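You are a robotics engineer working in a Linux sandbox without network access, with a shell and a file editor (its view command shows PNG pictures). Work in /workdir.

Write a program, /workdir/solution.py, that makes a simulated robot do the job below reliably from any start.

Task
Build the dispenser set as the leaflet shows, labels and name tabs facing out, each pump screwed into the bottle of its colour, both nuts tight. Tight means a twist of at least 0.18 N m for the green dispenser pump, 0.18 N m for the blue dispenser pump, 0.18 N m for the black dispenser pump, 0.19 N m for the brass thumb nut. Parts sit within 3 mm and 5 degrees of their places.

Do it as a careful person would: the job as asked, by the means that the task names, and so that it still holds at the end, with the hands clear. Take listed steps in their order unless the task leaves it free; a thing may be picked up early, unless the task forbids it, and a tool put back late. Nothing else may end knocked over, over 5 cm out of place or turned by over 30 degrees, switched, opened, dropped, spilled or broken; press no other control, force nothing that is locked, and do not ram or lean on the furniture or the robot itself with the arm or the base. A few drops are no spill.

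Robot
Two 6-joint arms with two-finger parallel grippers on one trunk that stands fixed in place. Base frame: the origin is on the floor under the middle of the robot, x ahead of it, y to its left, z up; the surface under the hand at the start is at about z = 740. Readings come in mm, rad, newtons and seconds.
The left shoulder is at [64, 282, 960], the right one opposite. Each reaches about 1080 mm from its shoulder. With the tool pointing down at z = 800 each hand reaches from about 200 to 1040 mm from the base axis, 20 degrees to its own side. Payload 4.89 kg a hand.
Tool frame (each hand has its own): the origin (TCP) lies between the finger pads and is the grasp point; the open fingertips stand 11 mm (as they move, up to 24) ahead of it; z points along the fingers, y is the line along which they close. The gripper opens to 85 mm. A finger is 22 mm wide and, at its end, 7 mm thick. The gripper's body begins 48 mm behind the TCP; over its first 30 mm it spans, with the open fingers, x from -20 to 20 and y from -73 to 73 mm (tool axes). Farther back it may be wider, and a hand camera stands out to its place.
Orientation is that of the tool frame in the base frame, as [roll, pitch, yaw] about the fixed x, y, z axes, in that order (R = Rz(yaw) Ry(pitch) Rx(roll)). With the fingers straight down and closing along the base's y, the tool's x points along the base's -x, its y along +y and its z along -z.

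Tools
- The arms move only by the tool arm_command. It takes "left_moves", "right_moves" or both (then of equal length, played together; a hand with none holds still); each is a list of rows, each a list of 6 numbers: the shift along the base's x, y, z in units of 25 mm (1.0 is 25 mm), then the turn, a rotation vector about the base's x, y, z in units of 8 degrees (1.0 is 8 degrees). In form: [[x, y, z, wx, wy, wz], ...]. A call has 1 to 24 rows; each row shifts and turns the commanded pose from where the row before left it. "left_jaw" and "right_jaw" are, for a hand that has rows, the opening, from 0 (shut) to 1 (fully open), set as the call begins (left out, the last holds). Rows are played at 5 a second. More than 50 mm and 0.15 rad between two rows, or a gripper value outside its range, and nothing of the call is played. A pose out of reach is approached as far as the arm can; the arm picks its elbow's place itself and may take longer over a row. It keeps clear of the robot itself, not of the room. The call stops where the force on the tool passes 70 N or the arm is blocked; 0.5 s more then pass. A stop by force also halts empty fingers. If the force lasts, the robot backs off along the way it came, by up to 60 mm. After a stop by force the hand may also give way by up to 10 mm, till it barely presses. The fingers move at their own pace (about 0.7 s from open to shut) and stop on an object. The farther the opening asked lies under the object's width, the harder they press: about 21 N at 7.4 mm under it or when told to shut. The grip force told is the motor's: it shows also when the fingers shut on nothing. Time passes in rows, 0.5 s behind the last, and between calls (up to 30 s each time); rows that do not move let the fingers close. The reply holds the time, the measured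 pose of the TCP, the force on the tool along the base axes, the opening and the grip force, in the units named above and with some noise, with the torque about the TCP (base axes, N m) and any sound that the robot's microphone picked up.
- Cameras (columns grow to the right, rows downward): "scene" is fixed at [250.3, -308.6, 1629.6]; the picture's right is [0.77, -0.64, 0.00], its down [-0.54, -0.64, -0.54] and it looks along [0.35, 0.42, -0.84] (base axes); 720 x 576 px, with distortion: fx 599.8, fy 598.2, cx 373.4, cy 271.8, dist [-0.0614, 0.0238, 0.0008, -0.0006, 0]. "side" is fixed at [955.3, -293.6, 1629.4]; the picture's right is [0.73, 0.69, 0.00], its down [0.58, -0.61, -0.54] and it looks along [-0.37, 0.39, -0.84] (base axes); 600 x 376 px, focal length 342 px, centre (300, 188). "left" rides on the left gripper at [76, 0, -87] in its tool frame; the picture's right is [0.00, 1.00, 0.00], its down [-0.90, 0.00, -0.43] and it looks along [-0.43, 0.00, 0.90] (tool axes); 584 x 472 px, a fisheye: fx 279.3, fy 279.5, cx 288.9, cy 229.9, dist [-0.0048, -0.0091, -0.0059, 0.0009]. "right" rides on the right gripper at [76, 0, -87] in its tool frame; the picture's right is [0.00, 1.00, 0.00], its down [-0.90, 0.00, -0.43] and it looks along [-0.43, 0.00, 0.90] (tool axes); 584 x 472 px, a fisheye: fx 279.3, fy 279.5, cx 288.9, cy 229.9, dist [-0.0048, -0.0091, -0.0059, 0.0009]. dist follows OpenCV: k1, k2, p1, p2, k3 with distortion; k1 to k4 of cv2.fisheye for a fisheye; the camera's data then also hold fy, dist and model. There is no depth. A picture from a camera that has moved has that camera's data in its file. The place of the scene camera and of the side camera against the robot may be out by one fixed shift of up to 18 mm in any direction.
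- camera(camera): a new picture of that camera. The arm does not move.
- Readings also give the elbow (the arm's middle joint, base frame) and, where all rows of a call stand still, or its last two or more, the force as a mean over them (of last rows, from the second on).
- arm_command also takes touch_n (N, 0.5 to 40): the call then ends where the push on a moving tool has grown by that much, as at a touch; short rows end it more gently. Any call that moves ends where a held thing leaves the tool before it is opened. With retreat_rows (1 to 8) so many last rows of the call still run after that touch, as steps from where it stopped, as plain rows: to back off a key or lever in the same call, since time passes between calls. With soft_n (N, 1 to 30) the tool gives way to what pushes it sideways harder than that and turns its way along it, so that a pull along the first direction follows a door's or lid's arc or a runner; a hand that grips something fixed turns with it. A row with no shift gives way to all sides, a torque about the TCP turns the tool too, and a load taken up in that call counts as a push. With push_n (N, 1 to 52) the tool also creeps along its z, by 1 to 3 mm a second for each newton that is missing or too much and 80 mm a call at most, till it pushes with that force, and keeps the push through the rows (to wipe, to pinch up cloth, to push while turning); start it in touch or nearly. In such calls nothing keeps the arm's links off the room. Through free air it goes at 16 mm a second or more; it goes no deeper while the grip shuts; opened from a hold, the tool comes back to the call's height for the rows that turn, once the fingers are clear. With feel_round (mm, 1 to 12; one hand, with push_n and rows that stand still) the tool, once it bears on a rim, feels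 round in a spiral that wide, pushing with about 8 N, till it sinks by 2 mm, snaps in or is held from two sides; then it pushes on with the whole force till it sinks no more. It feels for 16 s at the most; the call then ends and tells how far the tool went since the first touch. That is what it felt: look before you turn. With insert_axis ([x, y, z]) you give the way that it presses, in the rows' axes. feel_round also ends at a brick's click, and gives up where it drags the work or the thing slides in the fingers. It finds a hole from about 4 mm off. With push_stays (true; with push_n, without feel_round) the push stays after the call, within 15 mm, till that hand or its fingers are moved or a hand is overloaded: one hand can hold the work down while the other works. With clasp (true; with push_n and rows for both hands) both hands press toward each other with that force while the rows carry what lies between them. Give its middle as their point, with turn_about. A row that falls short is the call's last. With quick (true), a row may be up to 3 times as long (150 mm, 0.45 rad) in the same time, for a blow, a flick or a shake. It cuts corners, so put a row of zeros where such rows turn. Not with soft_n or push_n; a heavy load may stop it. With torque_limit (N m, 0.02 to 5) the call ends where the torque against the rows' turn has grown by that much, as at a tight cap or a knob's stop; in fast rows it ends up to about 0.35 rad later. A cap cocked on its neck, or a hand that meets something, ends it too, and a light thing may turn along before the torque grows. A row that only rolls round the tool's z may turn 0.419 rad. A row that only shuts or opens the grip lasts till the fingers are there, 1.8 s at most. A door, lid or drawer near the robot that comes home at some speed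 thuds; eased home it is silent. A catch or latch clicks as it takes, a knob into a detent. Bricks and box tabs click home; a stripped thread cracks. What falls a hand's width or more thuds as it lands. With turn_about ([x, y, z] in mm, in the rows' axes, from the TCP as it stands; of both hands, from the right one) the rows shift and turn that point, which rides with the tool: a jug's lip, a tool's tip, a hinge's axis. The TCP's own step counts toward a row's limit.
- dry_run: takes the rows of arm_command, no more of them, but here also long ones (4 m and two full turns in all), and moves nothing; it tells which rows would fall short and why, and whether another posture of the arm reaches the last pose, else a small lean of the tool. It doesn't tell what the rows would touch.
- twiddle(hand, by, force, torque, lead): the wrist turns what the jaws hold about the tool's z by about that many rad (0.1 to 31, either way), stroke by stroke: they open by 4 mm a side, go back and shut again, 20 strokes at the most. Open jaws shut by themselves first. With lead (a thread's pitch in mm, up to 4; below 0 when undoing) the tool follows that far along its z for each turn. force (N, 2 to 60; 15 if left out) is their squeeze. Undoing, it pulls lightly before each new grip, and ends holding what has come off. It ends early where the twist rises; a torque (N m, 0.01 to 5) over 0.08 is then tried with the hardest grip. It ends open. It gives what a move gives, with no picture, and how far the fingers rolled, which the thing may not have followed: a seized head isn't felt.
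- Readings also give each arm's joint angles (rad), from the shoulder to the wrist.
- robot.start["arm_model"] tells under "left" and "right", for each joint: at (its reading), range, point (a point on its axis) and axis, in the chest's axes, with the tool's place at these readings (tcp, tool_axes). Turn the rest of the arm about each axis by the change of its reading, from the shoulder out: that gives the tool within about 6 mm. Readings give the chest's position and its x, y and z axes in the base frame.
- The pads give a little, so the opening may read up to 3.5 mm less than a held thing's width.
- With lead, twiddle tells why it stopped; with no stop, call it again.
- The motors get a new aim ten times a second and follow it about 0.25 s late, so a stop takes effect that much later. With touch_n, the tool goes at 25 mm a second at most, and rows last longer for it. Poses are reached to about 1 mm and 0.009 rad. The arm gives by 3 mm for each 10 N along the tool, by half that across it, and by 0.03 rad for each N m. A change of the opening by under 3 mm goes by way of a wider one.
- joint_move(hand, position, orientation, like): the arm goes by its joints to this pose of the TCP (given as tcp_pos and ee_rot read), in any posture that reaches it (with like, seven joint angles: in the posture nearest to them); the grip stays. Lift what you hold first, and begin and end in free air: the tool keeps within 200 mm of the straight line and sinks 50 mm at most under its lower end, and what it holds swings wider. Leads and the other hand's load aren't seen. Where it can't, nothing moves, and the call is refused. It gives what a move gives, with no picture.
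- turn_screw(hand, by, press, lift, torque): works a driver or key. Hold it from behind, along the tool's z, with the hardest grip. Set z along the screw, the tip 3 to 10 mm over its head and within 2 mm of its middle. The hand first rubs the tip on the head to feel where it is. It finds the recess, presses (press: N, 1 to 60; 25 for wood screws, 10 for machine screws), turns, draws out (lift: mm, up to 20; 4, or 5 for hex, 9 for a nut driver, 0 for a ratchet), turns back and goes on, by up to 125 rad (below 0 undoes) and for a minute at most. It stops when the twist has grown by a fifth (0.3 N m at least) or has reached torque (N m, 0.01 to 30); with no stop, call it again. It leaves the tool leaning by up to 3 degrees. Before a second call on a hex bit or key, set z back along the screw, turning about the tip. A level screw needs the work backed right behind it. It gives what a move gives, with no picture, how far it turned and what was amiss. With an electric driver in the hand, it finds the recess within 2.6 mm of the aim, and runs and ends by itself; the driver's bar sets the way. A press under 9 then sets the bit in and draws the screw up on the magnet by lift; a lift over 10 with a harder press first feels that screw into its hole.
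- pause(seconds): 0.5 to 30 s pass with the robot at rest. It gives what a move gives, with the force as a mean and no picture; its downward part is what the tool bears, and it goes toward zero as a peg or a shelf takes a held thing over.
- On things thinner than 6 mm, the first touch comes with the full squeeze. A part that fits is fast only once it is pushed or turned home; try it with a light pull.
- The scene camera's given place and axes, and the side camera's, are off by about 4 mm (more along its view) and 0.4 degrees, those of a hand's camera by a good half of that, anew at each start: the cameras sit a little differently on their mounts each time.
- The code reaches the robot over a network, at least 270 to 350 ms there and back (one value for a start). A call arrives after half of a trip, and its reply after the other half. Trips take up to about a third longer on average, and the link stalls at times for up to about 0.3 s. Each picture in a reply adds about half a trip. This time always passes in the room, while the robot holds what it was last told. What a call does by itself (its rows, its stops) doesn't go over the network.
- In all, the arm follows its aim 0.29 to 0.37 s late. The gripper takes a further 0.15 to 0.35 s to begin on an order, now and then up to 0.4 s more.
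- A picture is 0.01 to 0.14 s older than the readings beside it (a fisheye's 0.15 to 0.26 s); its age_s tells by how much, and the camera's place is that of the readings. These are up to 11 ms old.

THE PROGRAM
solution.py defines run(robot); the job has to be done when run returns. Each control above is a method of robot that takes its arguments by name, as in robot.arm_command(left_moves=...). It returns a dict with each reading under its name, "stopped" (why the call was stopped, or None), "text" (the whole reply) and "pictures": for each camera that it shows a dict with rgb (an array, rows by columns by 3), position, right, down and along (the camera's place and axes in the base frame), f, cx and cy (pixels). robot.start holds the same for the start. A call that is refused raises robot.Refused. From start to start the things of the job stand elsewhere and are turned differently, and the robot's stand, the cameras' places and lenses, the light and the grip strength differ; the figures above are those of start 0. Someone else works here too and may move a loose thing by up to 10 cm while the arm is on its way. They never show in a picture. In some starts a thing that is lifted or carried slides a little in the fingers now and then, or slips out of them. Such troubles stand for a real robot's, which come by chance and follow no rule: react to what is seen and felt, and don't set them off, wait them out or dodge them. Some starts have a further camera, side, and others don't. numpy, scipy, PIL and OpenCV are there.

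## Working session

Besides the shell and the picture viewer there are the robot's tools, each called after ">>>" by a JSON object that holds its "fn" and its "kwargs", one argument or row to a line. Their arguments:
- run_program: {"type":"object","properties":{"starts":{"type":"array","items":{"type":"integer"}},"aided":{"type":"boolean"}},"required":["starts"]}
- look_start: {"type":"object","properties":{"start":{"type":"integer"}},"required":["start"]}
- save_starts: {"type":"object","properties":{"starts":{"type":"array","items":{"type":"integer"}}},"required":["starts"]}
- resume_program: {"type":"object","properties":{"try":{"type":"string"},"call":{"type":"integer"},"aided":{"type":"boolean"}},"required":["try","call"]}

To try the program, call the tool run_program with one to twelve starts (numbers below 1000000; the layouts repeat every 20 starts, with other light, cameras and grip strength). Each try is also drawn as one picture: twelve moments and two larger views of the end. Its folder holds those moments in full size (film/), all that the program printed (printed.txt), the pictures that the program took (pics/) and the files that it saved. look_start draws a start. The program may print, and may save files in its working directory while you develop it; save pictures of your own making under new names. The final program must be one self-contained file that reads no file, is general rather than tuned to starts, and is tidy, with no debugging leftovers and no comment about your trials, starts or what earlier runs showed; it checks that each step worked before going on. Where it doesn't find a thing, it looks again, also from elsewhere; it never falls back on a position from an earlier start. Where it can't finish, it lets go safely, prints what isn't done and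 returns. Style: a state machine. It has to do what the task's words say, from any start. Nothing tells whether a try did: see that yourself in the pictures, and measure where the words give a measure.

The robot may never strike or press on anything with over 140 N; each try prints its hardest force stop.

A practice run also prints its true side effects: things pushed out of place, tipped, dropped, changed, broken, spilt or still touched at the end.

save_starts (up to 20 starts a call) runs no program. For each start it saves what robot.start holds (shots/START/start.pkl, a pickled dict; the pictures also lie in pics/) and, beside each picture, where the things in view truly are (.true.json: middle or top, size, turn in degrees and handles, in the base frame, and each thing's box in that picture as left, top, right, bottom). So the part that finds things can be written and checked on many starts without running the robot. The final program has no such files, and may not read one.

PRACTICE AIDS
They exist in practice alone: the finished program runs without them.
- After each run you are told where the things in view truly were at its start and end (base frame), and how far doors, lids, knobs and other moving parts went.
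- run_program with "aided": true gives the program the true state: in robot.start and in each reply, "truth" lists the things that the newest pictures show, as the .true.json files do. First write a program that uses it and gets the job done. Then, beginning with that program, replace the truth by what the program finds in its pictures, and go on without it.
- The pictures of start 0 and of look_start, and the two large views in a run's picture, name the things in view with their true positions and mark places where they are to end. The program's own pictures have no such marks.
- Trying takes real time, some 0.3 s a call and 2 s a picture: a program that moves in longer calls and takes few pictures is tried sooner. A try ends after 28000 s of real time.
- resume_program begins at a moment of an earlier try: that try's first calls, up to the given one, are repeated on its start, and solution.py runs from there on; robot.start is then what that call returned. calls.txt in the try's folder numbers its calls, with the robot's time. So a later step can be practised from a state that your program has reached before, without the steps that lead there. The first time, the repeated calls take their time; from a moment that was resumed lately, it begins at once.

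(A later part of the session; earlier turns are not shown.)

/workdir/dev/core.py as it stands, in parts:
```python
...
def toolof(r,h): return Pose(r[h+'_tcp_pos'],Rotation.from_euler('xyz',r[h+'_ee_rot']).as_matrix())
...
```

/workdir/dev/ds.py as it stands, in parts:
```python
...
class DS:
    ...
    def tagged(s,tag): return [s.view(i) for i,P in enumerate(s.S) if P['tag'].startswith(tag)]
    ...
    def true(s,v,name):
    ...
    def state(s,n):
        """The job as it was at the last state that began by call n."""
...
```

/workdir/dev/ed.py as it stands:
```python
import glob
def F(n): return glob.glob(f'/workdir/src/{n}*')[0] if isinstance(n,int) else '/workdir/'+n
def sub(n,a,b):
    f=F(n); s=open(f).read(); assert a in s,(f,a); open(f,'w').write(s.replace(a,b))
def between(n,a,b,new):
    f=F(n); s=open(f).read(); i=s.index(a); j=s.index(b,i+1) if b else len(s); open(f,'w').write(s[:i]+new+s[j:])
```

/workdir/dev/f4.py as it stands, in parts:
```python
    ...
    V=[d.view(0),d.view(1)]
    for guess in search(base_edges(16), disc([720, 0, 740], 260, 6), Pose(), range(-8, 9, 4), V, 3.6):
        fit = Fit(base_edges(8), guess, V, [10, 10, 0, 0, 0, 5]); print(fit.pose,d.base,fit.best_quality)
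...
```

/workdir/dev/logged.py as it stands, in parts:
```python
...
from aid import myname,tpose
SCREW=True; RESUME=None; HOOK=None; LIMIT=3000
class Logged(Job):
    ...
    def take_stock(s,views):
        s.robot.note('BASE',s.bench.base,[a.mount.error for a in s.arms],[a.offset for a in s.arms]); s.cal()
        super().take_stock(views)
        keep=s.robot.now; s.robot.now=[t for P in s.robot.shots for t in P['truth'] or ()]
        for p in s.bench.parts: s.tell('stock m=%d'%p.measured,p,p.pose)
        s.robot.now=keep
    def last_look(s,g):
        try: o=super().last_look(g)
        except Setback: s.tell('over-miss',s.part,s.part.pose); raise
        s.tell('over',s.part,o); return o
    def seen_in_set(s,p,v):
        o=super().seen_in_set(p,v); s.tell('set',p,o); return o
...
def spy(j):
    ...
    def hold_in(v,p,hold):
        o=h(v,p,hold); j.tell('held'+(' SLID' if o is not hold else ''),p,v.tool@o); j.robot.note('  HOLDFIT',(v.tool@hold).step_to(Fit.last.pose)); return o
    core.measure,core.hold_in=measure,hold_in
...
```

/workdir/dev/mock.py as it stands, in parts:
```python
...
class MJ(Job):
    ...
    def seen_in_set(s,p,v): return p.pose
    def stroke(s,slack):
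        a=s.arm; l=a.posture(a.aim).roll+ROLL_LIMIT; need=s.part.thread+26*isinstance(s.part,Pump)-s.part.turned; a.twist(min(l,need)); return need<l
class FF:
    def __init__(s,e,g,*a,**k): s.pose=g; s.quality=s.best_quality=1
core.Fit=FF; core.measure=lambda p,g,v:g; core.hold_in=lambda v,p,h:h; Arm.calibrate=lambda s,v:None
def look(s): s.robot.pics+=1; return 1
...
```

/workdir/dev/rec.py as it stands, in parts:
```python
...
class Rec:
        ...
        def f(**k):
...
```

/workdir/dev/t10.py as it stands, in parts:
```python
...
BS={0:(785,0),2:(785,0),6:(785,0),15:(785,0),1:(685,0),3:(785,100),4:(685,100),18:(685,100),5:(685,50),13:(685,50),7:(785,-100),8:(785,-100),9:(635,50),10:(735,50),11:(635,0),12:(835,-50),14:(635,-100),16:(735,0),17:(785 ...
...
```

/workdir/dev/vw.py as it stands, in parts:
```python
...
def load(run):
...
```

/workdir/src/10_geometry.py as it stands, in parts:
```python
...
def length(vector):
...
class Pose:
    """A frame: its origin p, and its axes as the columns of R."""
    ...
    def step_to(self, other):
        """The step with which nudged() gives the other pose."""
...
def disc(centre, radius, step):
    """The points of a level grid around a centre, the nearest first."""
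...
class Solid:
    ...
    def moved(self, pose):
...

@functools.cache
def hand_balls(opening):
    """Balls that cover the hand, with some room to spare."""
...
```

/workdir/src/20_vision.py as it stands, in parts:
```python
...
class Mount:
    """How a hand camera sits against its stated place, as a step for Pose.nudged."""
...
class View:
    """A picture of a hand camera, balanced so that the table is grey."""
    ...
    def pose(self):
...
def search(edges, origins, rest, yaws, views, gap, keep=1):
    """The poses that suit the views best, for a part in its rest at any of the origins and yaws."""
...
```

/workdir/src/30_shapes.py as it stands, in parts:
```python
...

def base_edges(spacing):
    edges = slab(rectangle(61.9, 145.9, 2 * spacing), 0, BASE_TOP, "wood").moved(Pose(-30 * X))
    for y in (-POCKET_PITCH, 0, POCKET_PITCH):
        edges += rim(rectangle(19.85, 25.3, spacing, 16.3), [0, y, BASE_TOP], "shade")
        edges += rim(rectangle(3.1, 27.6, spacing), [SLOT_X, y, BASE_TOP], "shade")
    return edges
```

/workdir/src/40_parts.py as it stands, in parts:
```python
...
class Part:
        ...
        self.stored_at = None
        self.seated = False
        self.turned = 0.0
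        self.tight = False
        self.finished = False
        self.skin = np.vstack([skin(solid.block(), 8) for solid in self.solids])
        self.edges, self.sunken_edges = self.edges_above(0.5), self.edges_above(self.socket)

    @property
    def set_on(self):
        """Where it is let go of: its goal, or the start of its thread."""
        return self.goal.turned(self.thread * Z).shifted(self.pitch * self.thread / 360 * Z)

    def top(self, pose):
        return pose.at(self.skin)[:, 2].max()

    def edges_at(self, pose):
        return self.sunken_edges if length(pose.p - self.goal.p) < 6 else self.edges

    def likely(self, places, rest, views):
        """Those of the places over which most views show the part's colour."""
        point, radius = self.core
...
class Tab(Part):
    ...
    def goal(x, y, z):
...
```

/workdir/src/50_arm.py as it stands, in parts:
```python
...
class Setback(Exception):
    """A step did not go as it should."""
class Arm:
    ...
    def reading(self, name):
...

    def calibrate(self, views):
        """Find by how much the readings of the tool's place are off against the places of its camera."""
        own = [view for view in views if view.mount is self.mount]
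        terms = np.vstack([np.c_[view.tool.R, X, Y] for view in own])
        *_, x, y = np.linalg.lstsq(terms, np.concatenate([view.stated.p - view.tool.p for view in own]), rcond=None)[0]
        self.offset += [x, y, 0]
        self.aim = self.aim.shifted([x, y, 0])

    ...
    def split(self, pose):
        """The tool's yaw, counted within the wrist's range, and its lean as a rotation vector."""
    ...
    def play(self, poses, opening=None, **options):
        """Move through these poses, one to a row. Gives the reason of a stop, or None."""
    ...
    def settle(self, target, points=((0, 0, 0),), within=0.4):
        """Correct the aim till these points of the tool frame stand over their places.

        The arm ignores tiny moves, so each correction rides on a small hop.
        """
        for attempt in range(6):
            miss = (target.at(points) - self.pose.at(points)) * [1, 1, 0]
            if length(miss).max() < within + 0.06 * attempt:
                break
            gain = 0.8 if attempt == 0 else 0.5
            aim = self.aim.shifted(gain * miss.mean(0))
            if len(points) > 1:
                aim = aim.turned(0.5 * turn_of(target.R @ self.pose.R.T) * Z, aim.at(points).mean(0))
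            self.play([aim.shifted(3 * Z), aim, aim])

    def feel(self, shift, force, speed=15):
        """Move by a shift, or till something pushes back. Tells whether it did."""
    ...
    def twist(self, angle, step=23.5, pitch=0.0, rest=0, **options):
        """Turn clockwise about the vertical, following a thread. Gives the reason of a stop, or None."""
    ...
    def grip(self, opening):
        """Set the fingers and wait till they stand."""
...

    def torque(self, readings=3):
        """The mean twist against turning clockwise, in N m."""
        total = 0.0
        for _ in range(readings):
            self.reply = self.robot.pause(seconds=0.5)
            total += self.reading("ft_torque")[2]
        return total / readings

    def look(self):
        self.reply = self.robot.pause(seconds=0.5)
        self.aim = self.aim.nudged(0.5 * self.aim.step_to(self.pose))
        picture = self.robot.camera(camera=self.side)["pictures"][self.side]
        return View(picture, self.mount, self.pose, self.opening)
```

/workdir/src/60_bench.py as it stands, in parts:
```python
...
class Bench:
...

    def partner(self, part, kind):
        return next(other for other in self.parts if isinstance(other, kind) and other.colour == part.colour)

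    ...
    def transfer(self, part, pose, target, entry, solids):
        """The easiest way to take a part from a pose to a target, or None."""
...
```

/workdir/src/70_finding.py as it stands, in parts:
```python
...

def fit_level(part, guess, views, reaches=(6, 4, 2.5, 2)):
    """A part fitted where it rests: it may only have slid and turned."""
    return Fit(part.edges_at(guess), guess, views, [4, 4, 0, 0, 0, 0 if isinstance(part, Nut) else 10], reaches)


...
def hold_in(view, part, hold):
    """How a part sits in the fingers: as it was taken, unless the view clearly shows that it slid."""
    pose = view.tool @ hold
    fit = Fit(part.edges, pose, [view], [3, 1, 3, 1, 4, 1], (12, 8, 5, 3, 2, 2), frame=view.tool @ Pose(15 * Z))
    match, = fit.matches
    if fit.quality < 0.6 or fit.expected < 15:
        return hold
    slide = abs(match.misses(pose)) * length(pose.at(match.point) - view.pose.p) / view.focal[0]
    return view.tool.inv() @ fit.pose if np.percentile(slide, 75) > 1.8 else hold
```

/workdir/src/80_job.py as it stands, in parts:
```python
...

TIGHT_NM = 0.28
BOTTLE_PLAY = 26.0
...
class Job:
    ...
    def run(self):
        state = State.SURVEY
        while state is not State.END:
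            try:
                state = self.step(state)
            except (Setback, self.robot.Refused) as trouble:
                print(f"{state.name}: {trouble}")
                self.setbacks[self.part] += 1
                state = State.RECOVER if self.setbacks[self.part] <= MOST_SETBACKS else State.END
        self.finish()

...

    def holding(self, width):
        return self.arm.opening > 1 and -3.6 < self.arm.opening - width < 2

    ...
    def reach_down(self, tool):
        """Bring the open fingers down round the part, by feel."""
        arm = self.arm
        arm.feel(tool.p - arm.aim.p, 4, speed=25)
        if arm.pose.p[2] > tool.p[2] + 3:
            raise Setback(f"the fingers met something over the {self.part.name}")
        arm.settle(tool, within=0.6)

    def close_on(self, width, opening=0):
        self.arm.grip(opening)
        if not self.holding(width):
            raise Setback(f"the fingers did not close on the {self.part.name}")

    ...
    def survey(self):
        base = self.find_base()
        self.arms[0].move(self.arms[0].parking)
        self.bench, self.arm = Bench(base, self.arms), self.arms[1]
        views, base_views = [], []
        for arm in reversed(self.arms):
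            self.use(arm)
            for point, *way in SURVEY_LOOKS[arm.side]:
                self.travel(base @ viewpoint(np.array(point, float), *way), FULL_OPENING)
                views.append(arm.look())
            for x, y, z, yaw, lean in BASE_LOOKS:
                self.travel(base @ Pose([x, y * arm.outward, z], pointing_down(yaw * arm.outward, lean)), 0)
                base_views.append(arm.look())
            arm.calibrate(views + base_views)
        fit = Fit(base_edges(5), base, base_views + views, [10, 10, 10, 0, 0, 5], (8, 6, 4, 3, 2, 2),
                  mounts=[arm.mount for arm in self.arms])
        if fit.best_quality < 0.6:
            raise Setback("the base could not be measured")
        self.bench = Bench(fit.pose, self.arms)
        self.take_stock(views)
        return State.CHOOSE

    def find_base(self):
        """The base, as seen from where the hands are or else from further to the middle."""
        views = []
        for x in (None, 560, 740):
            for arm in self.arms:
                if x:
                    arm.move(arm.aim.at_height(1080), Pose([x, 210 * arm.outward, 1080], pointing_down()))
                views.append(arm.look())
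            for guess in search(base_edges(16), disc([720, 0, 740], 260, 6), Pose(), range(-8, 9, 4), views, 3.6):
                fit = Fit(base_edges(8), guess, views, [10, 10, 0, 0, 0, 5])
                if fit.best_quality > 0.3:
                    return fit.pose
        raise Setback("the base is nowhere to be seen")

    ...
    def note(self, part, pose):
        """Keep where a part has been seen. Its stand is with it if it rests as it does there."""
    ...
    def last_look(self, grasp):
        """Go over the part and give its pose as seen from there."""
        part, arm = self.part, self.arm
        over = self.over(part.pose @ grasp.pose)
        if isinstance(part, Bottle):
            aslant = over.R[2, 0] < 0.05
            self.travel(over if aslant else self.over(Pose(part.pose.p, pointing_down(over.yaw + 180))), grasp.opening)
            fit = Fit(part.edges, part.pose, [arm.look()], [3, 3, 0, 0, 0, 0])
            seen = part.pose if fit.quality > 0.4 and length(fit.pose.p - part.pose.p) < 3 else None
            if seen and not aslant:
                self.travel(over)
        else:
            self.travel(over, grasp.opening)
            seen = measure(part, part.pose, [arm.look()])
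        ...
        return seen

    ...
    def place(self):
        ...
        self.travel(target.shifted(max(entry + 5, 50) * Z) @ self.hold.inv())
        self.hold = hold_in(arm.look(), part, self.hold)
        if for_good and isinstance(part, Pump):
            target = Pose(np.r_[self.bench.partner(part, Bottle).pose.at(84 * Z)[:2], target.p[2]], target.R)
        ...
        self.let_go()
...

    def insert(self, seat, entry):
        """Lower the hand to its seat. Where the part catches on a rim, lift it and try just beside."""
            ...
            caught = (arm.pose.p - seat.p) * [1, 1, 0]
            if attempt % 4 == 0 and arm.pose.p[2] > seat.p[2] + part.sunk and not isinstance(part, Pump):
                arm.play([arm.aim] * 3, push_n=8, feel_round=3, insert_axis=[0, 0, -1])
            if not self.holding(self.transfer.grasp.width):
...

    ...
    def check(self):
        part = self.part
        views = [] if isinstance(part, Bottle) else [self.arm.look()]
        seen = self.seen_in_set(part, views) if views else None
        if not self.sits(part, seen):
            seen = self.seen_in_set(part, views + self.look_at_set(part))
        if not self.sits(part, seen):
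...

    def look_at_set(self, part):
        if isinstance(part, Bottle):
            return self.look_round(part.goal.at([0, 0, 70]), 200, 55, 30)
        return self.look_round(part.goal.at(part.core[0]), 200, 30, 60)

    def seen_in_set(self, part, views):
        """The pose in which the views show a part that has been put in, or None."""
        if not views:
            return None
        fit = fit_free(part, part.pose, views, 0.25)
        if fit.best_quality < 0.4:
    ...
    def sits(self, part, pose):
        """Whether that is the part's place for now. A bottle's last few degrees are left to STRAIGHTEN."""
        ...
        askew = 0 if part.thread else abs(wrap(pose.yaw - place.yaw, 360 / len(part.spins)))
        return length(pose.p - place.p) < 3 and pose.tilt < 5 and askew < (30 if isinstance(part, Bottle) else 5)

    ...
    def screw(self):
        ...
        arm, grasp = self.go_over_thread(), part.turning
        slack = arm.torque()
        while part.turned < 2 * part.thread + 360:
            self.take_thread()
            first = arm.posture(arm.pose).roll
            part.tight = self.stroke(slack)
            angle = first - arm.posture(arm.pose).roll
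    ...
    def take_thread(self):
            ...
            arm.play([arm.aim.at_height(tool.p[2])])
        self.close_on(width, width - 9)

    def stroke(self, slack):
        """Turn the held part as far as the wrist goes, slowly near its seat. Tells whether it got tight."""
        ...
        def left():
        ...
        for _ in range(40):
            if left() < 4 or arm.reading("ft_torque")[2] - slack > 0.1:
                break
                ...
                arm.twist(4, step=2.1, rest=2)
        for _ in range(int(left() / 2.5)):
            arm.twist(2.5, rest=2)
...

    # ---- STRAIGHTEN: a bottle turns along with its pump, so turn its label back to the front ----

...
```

```bash
cd /workdir && python3 - <<'E'
import sys; sys.path.insert(0,'dev')
from ed import *
# base finding
sub(70,'''def fit_level(''','''def sight_base(views, near, radius):
    """The best fit of the base within a radius of a point. Its row of pockets also fits one pocket off."""
    guesses = search(base_edges(16), disc(near, radius, 6), Pose(), range(-8, 9, 4), views, 3.6)
    fits = [Fit(base_edges(8), guess @ Pose(pockets * POCKET_PITCH * Y), views, [10, 10, 0, 0, 0, 5])
            for guess in guesses for pockets in range(-2, 3)]
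    return max(fits, key=lambda fit: fit.quality * fit.expected, default=None)


def fit_level(''')
between(80,"            for guess in search(base_edges(16)","        raise Setback(\"the base is nowhere",'''            fit = sight_base(views, [720, 0, 740], 260)
            if fit and fit.best_quality > 0.45:
                return fit.pose
''')
sub(80,"        if fit.best_quality < 0.6:\n            raise Setback(\"the base could","        if fit.quality < 0.7:\n            raise Setback(\"the base could")
sub(30,"def base_edges","@functools.cache\ndef base_edges")
sub(60,'''    def partner(''','''    def move_base(self, base):
        """The base has slid, and with it the goals and all that sits in them. Gives that motion."""
        motion, self.base = base @ self.base.inv(), base
        self.fixtures = [solid.moved(base) for solid in FIXTURES]
        for part in self.parts:
            part.goal = motion @ part.goal
            if part.seated:
                part.pose = motion @ part.pose
        return motion

    def partner(''')
sub(80,'''    def holding(self''','''    def follow_base(self, views):
        """The base stands loose, so see whether it has slid. Gives its motion."""
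        bench = self.bench
        fit = Fit(base_edges(5), bench.base, views, [3, 3, 0, 0, 0, 1.5], (8, 5, 3, 2, 2))
        if fit.quality < 0.3:
            fit = sight_base(views, bench.base.p, 110)
        ends = np.outer((-POST_Y, POST_Y), Y)
        if fit and fit.quality > 0.4 and fit.expected > 60:
            if length(fit.pose.at(ends) - bench.base.at(ends)).max() > (0.6 if len(views) > 1 else 2):
                return bench.move_base(fit.pose)
        return Pose()

    def holding(self''')
sub(80,'''        self.hold = hold_in(arm.look(), part, self.hold)
''','''        view = arm.look()
        self.hold = hold_in(view, part, self.hold)
        if for_good:
            target = self.follow_base([view]) @ target
            self.transfer = self.transfer._replace(target=target)
''')
between(80,"        views = [] if isinstance(part, Bottle) else [self.arm.look()]","        if not self.sits(part, seen):\n            later",'''        seen = self.seen_in_set(part, [self.arm.look()]) if part.thread and not part.tight else None
        if not self.sits(part, seen):
            seen = self.seen_in_set(part, self.look_at_set(part))
''')
between(80,"    def look_at_set","    def seen_in_set",'''    def look_at_set(self, part):
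        if isinstance(part, Bottle):
            views = self.look_round(part.goal.at([0, 0, 70]), 200, 55, 30)
        else:
            views = self.look_round(part.goal.at(part.core[0]), 200, 35, 45)
        if views:
            self.follow_base(views)
        return views

''')
sub(80,'''        arm.feel(tool.p - arm.aim.p, 4, speed=25)
        if arm.pose.p[2] > tool.p[2] + 3:''','''        if arm.feel(tool.p - arm.aim.p, 4, speed=25) and arm.pose.p[2] > tool.p[2] + 3:''')
sub(80,"fit.quality > 0.4 and length","fit.quality > 0.3 and length")
sub(80,'''    def close_on(self, width, opening=0):
        self.arm.grip(opening)''','''    def close_on(self, width):
        self.arm.grip(0)''')
sub(80,"self.close_on(width, width - 9)","self.close_on(width)")
sub(80,"        slack = arm.torque()\n","")
sub(80,"self.stroke(slack)","self.stroke()")
sub(80,"def stroke(self, slack)","def stroke(self)")
sub(80,'''arm.reading("ft_torque")[2] - slack > 0.1:''','''arm.torque > 0.1:''')
between(80,"        for _ in range(int(left() / 2.5)):","    # ---- STRAIGHTEN",'''        return self.tighten(left())

    def tighten(self, room):
        """Turn on in small steps till the twist, as a mean of three readings, is well over what is asked.

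        Where the fingers slip before that, a smaller margin will do.
        """
        twists, most = [], 0.0
        for _ in range(int(min(room, 80) / 2)):
            self.arm.twist(2, rest=2)
            twists.append(self.arm.torque)
            most = max(most, sum(twists[-3:]) / 3)
            if most > TIGHT_NM + 0.07:
                return True
        return most > TIGHT_NM + 0.03

''')
sub(80,"TIGHT_NM = 0.28","TIGHT_NM = 0.19")
sub(80,"while part.turned < 2 * part.thread + 360:","while part.turned < part.thread + 720:")
between(50,"    def torque(self","    def look(self",'')
sub(50,'''    def calibrate(''','''    @property
    def torque(self):
        """The twist against turning clockwise, in N m."""
        return float(self.reading("ft_torque")[2])

    def calibrate(''')
sub(50,'''            miss = (target.at(points) - self.pose.at(points)) * [1, 1, 0]
            if length(miss).max() < within''','''            miss = target.at(points) - self.pose.at(points)
            if length(miss * [1, 1, 0.25]).max() < within''')
sub(50,"stand over their places","are in their places")
sub(70,"np.percentile(slide, 75) > 1.8","np.percentile(slide, 75) > 1.8 and np.percentile(slide, 35) > 0.8")
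sub(80,"        return length(pose.p - place.p) < 3 and pose.tilt < 5 and","        raised = abs(pose.at(part.guides)[:, 2] - place.p[2]).max()\n        return max(length(pose.p - place.p), raised) < 3 and pose.tilt < 5 and")
sub(80," and not isinstance(part, Pump):\n                arm.play([arm.aim] * 3"," and not isinstance(part, (Pump, Trough)):\n                arm.play([arm.aim] * 3")
sub('dev/mock.py',"def stroke(s,slack)","def stroke(s)")
sub('dev/mock.py',"s.quality=s.best_quality=1","s.quality=s.best_quality=1; s.expected=100")
# dev: skip a part that cannot be found, after close pictures of it
sub('dev/logged.py',"    def last_look(s,g):",'''    def guesses(s):
        g=super().guesses()
        if not SKIP: yield from g; return
        n0=len(s.robot.shots); lr=s.look_round; k=0
        def look_round(pt,d,*a):
            nonlocal k; k+=d>250
            if k>1: raise EOFError
            return lr(pt,d,*a)
        s.look_round=look_round
        try: yield from g
        except EOFError:
            p=s.part; t=s.true(p,p.last_seen); print('SKIP',p.name,t and (t['centre'],t['yaw'],t['tilt']))
            s.robot.tag='fallen '+p.name
            if t: lr(np.array(t['centre']),200,25,90)
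            p.finished=True; p.pose=None; s.reviewed=True
            if isinstance(p,Bottle): s.bench.partner(p,Pump).finished=True
            raise Setback('skipped')
        finally: del s.look_round
    def last_look(s,g):''')
sub('dev/logged.py',"LIMIT=3000","LIMIT=2400; SKIP=False")
sub('dev/logged.py',"'BASE',s.bench.base,","'BASE',s.bench.base,round(Fit.last.quality,2),")
sub('dev/logged.py',"j.robot.note('  HOLDFIT',(v.tool@hold).step_to(Fit.last.pose))","j.robot.note('  HOLDFIT',(v.tool@hold).step_to(Fit.last.pose),'EXP',v.tool@hold)")
sub(80,'''                print(f"{state.name}: {trouble}")''','''                print(f"{state.name}: {trouble}".split(";")[0])''')
E
cat > dev/f5.py <<'E'
from ds import *
from t10 import BS
for n in range(20):
    st=pickle.load(open(f'shots/{n}/start.pkl','rb'))
    V=[View(st['pictures'][h],Mount(),toolof(st,h),85) for h in('left','right')]
    fit=sight_base(V,[720,0,740],260); print(n,f'{length(fit.pose.p[:2]-BS[n]):.0f}:{fit.best_quality:.2f}',end='; ')
for r in (200,201,207,209,212,219):
    d=DS(f'012_start{r}'); V=d.tagged('SURVEY'); f=sight_base(V[:2],[720,0,740],260)
    print(r,f.pose,round(f.best_quality,2),round(Fit(base_edges(5),d.base,V[2:],[1,1,1,0,0,1],(2,)).quality,2))
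E
export OMP_NUM_THREADS=1 OPENBLAS_NUM_THREADS=1; python3 dev/f5.py & python3 dev/mock.py 3 12 9; wait; dev/build dev "logged.SCREW=False; logged.SKIP=True"
```

```text
The dispenser set is built.
3 bot:L2 bot:L2 bot:L2 bar:L0 nut:L0 nut:R0 pum:R12 pum:L0 pum:R32 tro:L0 tab:L7 tab:L7 tab:L7 390 3057 112 11s
The dispenser set is built.
12 bot:R10 bot:L14 bot:L2 bar:R0 nut:R14 nut:R0 pum:R0 pum:R12 pum:R22 tro:R0 tab:L7 tab:L7 tab:L7 398 3234 112 9s
The dispenser set is built.
9 bot:L2 bot:L2 bot:L2 bar:R0 nut:R0 nut:R0 pum:R0 pum:L0 pum:R0 tro:L0 tab:R7 tab:R7 tab:R7 391 3094 112 9s
0 2:0.63; 1 5:0.94; 2 1:0.97; 3 4:0.77; 4 3:0.79; 5 4:0.98; 6 2:0.57; 7 3:0.91; 8 6:0.57; 9 1:0.94; 10 4:0.84; 11 3:0.80; 12 5:0.88; 13 1:0.92; 14 3:0.77; 15 4:0.76; 16 3:0.95; 17 2:0.75; 18 4:0.73; 19 2:0.93; 200 [784.2, 0.5, 740.0] yaw 0.0 tilt 0.0 0.81 0.97
201 [684.8, -0.5, 740.0] yaw -0.1 tilt 0.0 0.95 0.97
207 [784.8, -100.6, 740.0] yaw -0.1 tilt 0.0 0.99 0.97
209 [634.4, 50.3, 740.0] yaw 0.0 tilt 0.0 0.97 0.96
212 [834.5, -50.4, 740.0] yaw 0.2 tilt 0.0 0.87 0.94
219 [735.5, -49.2, 740.0] yaw 0.0 tilt 0.0 0.99 0.65
```

```bash
cd /workdir && sed -i 's/if fit.quality < 0.7:/if fit.quality < 0.75:/' src/80_job.py
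```

```text
(no output)
```

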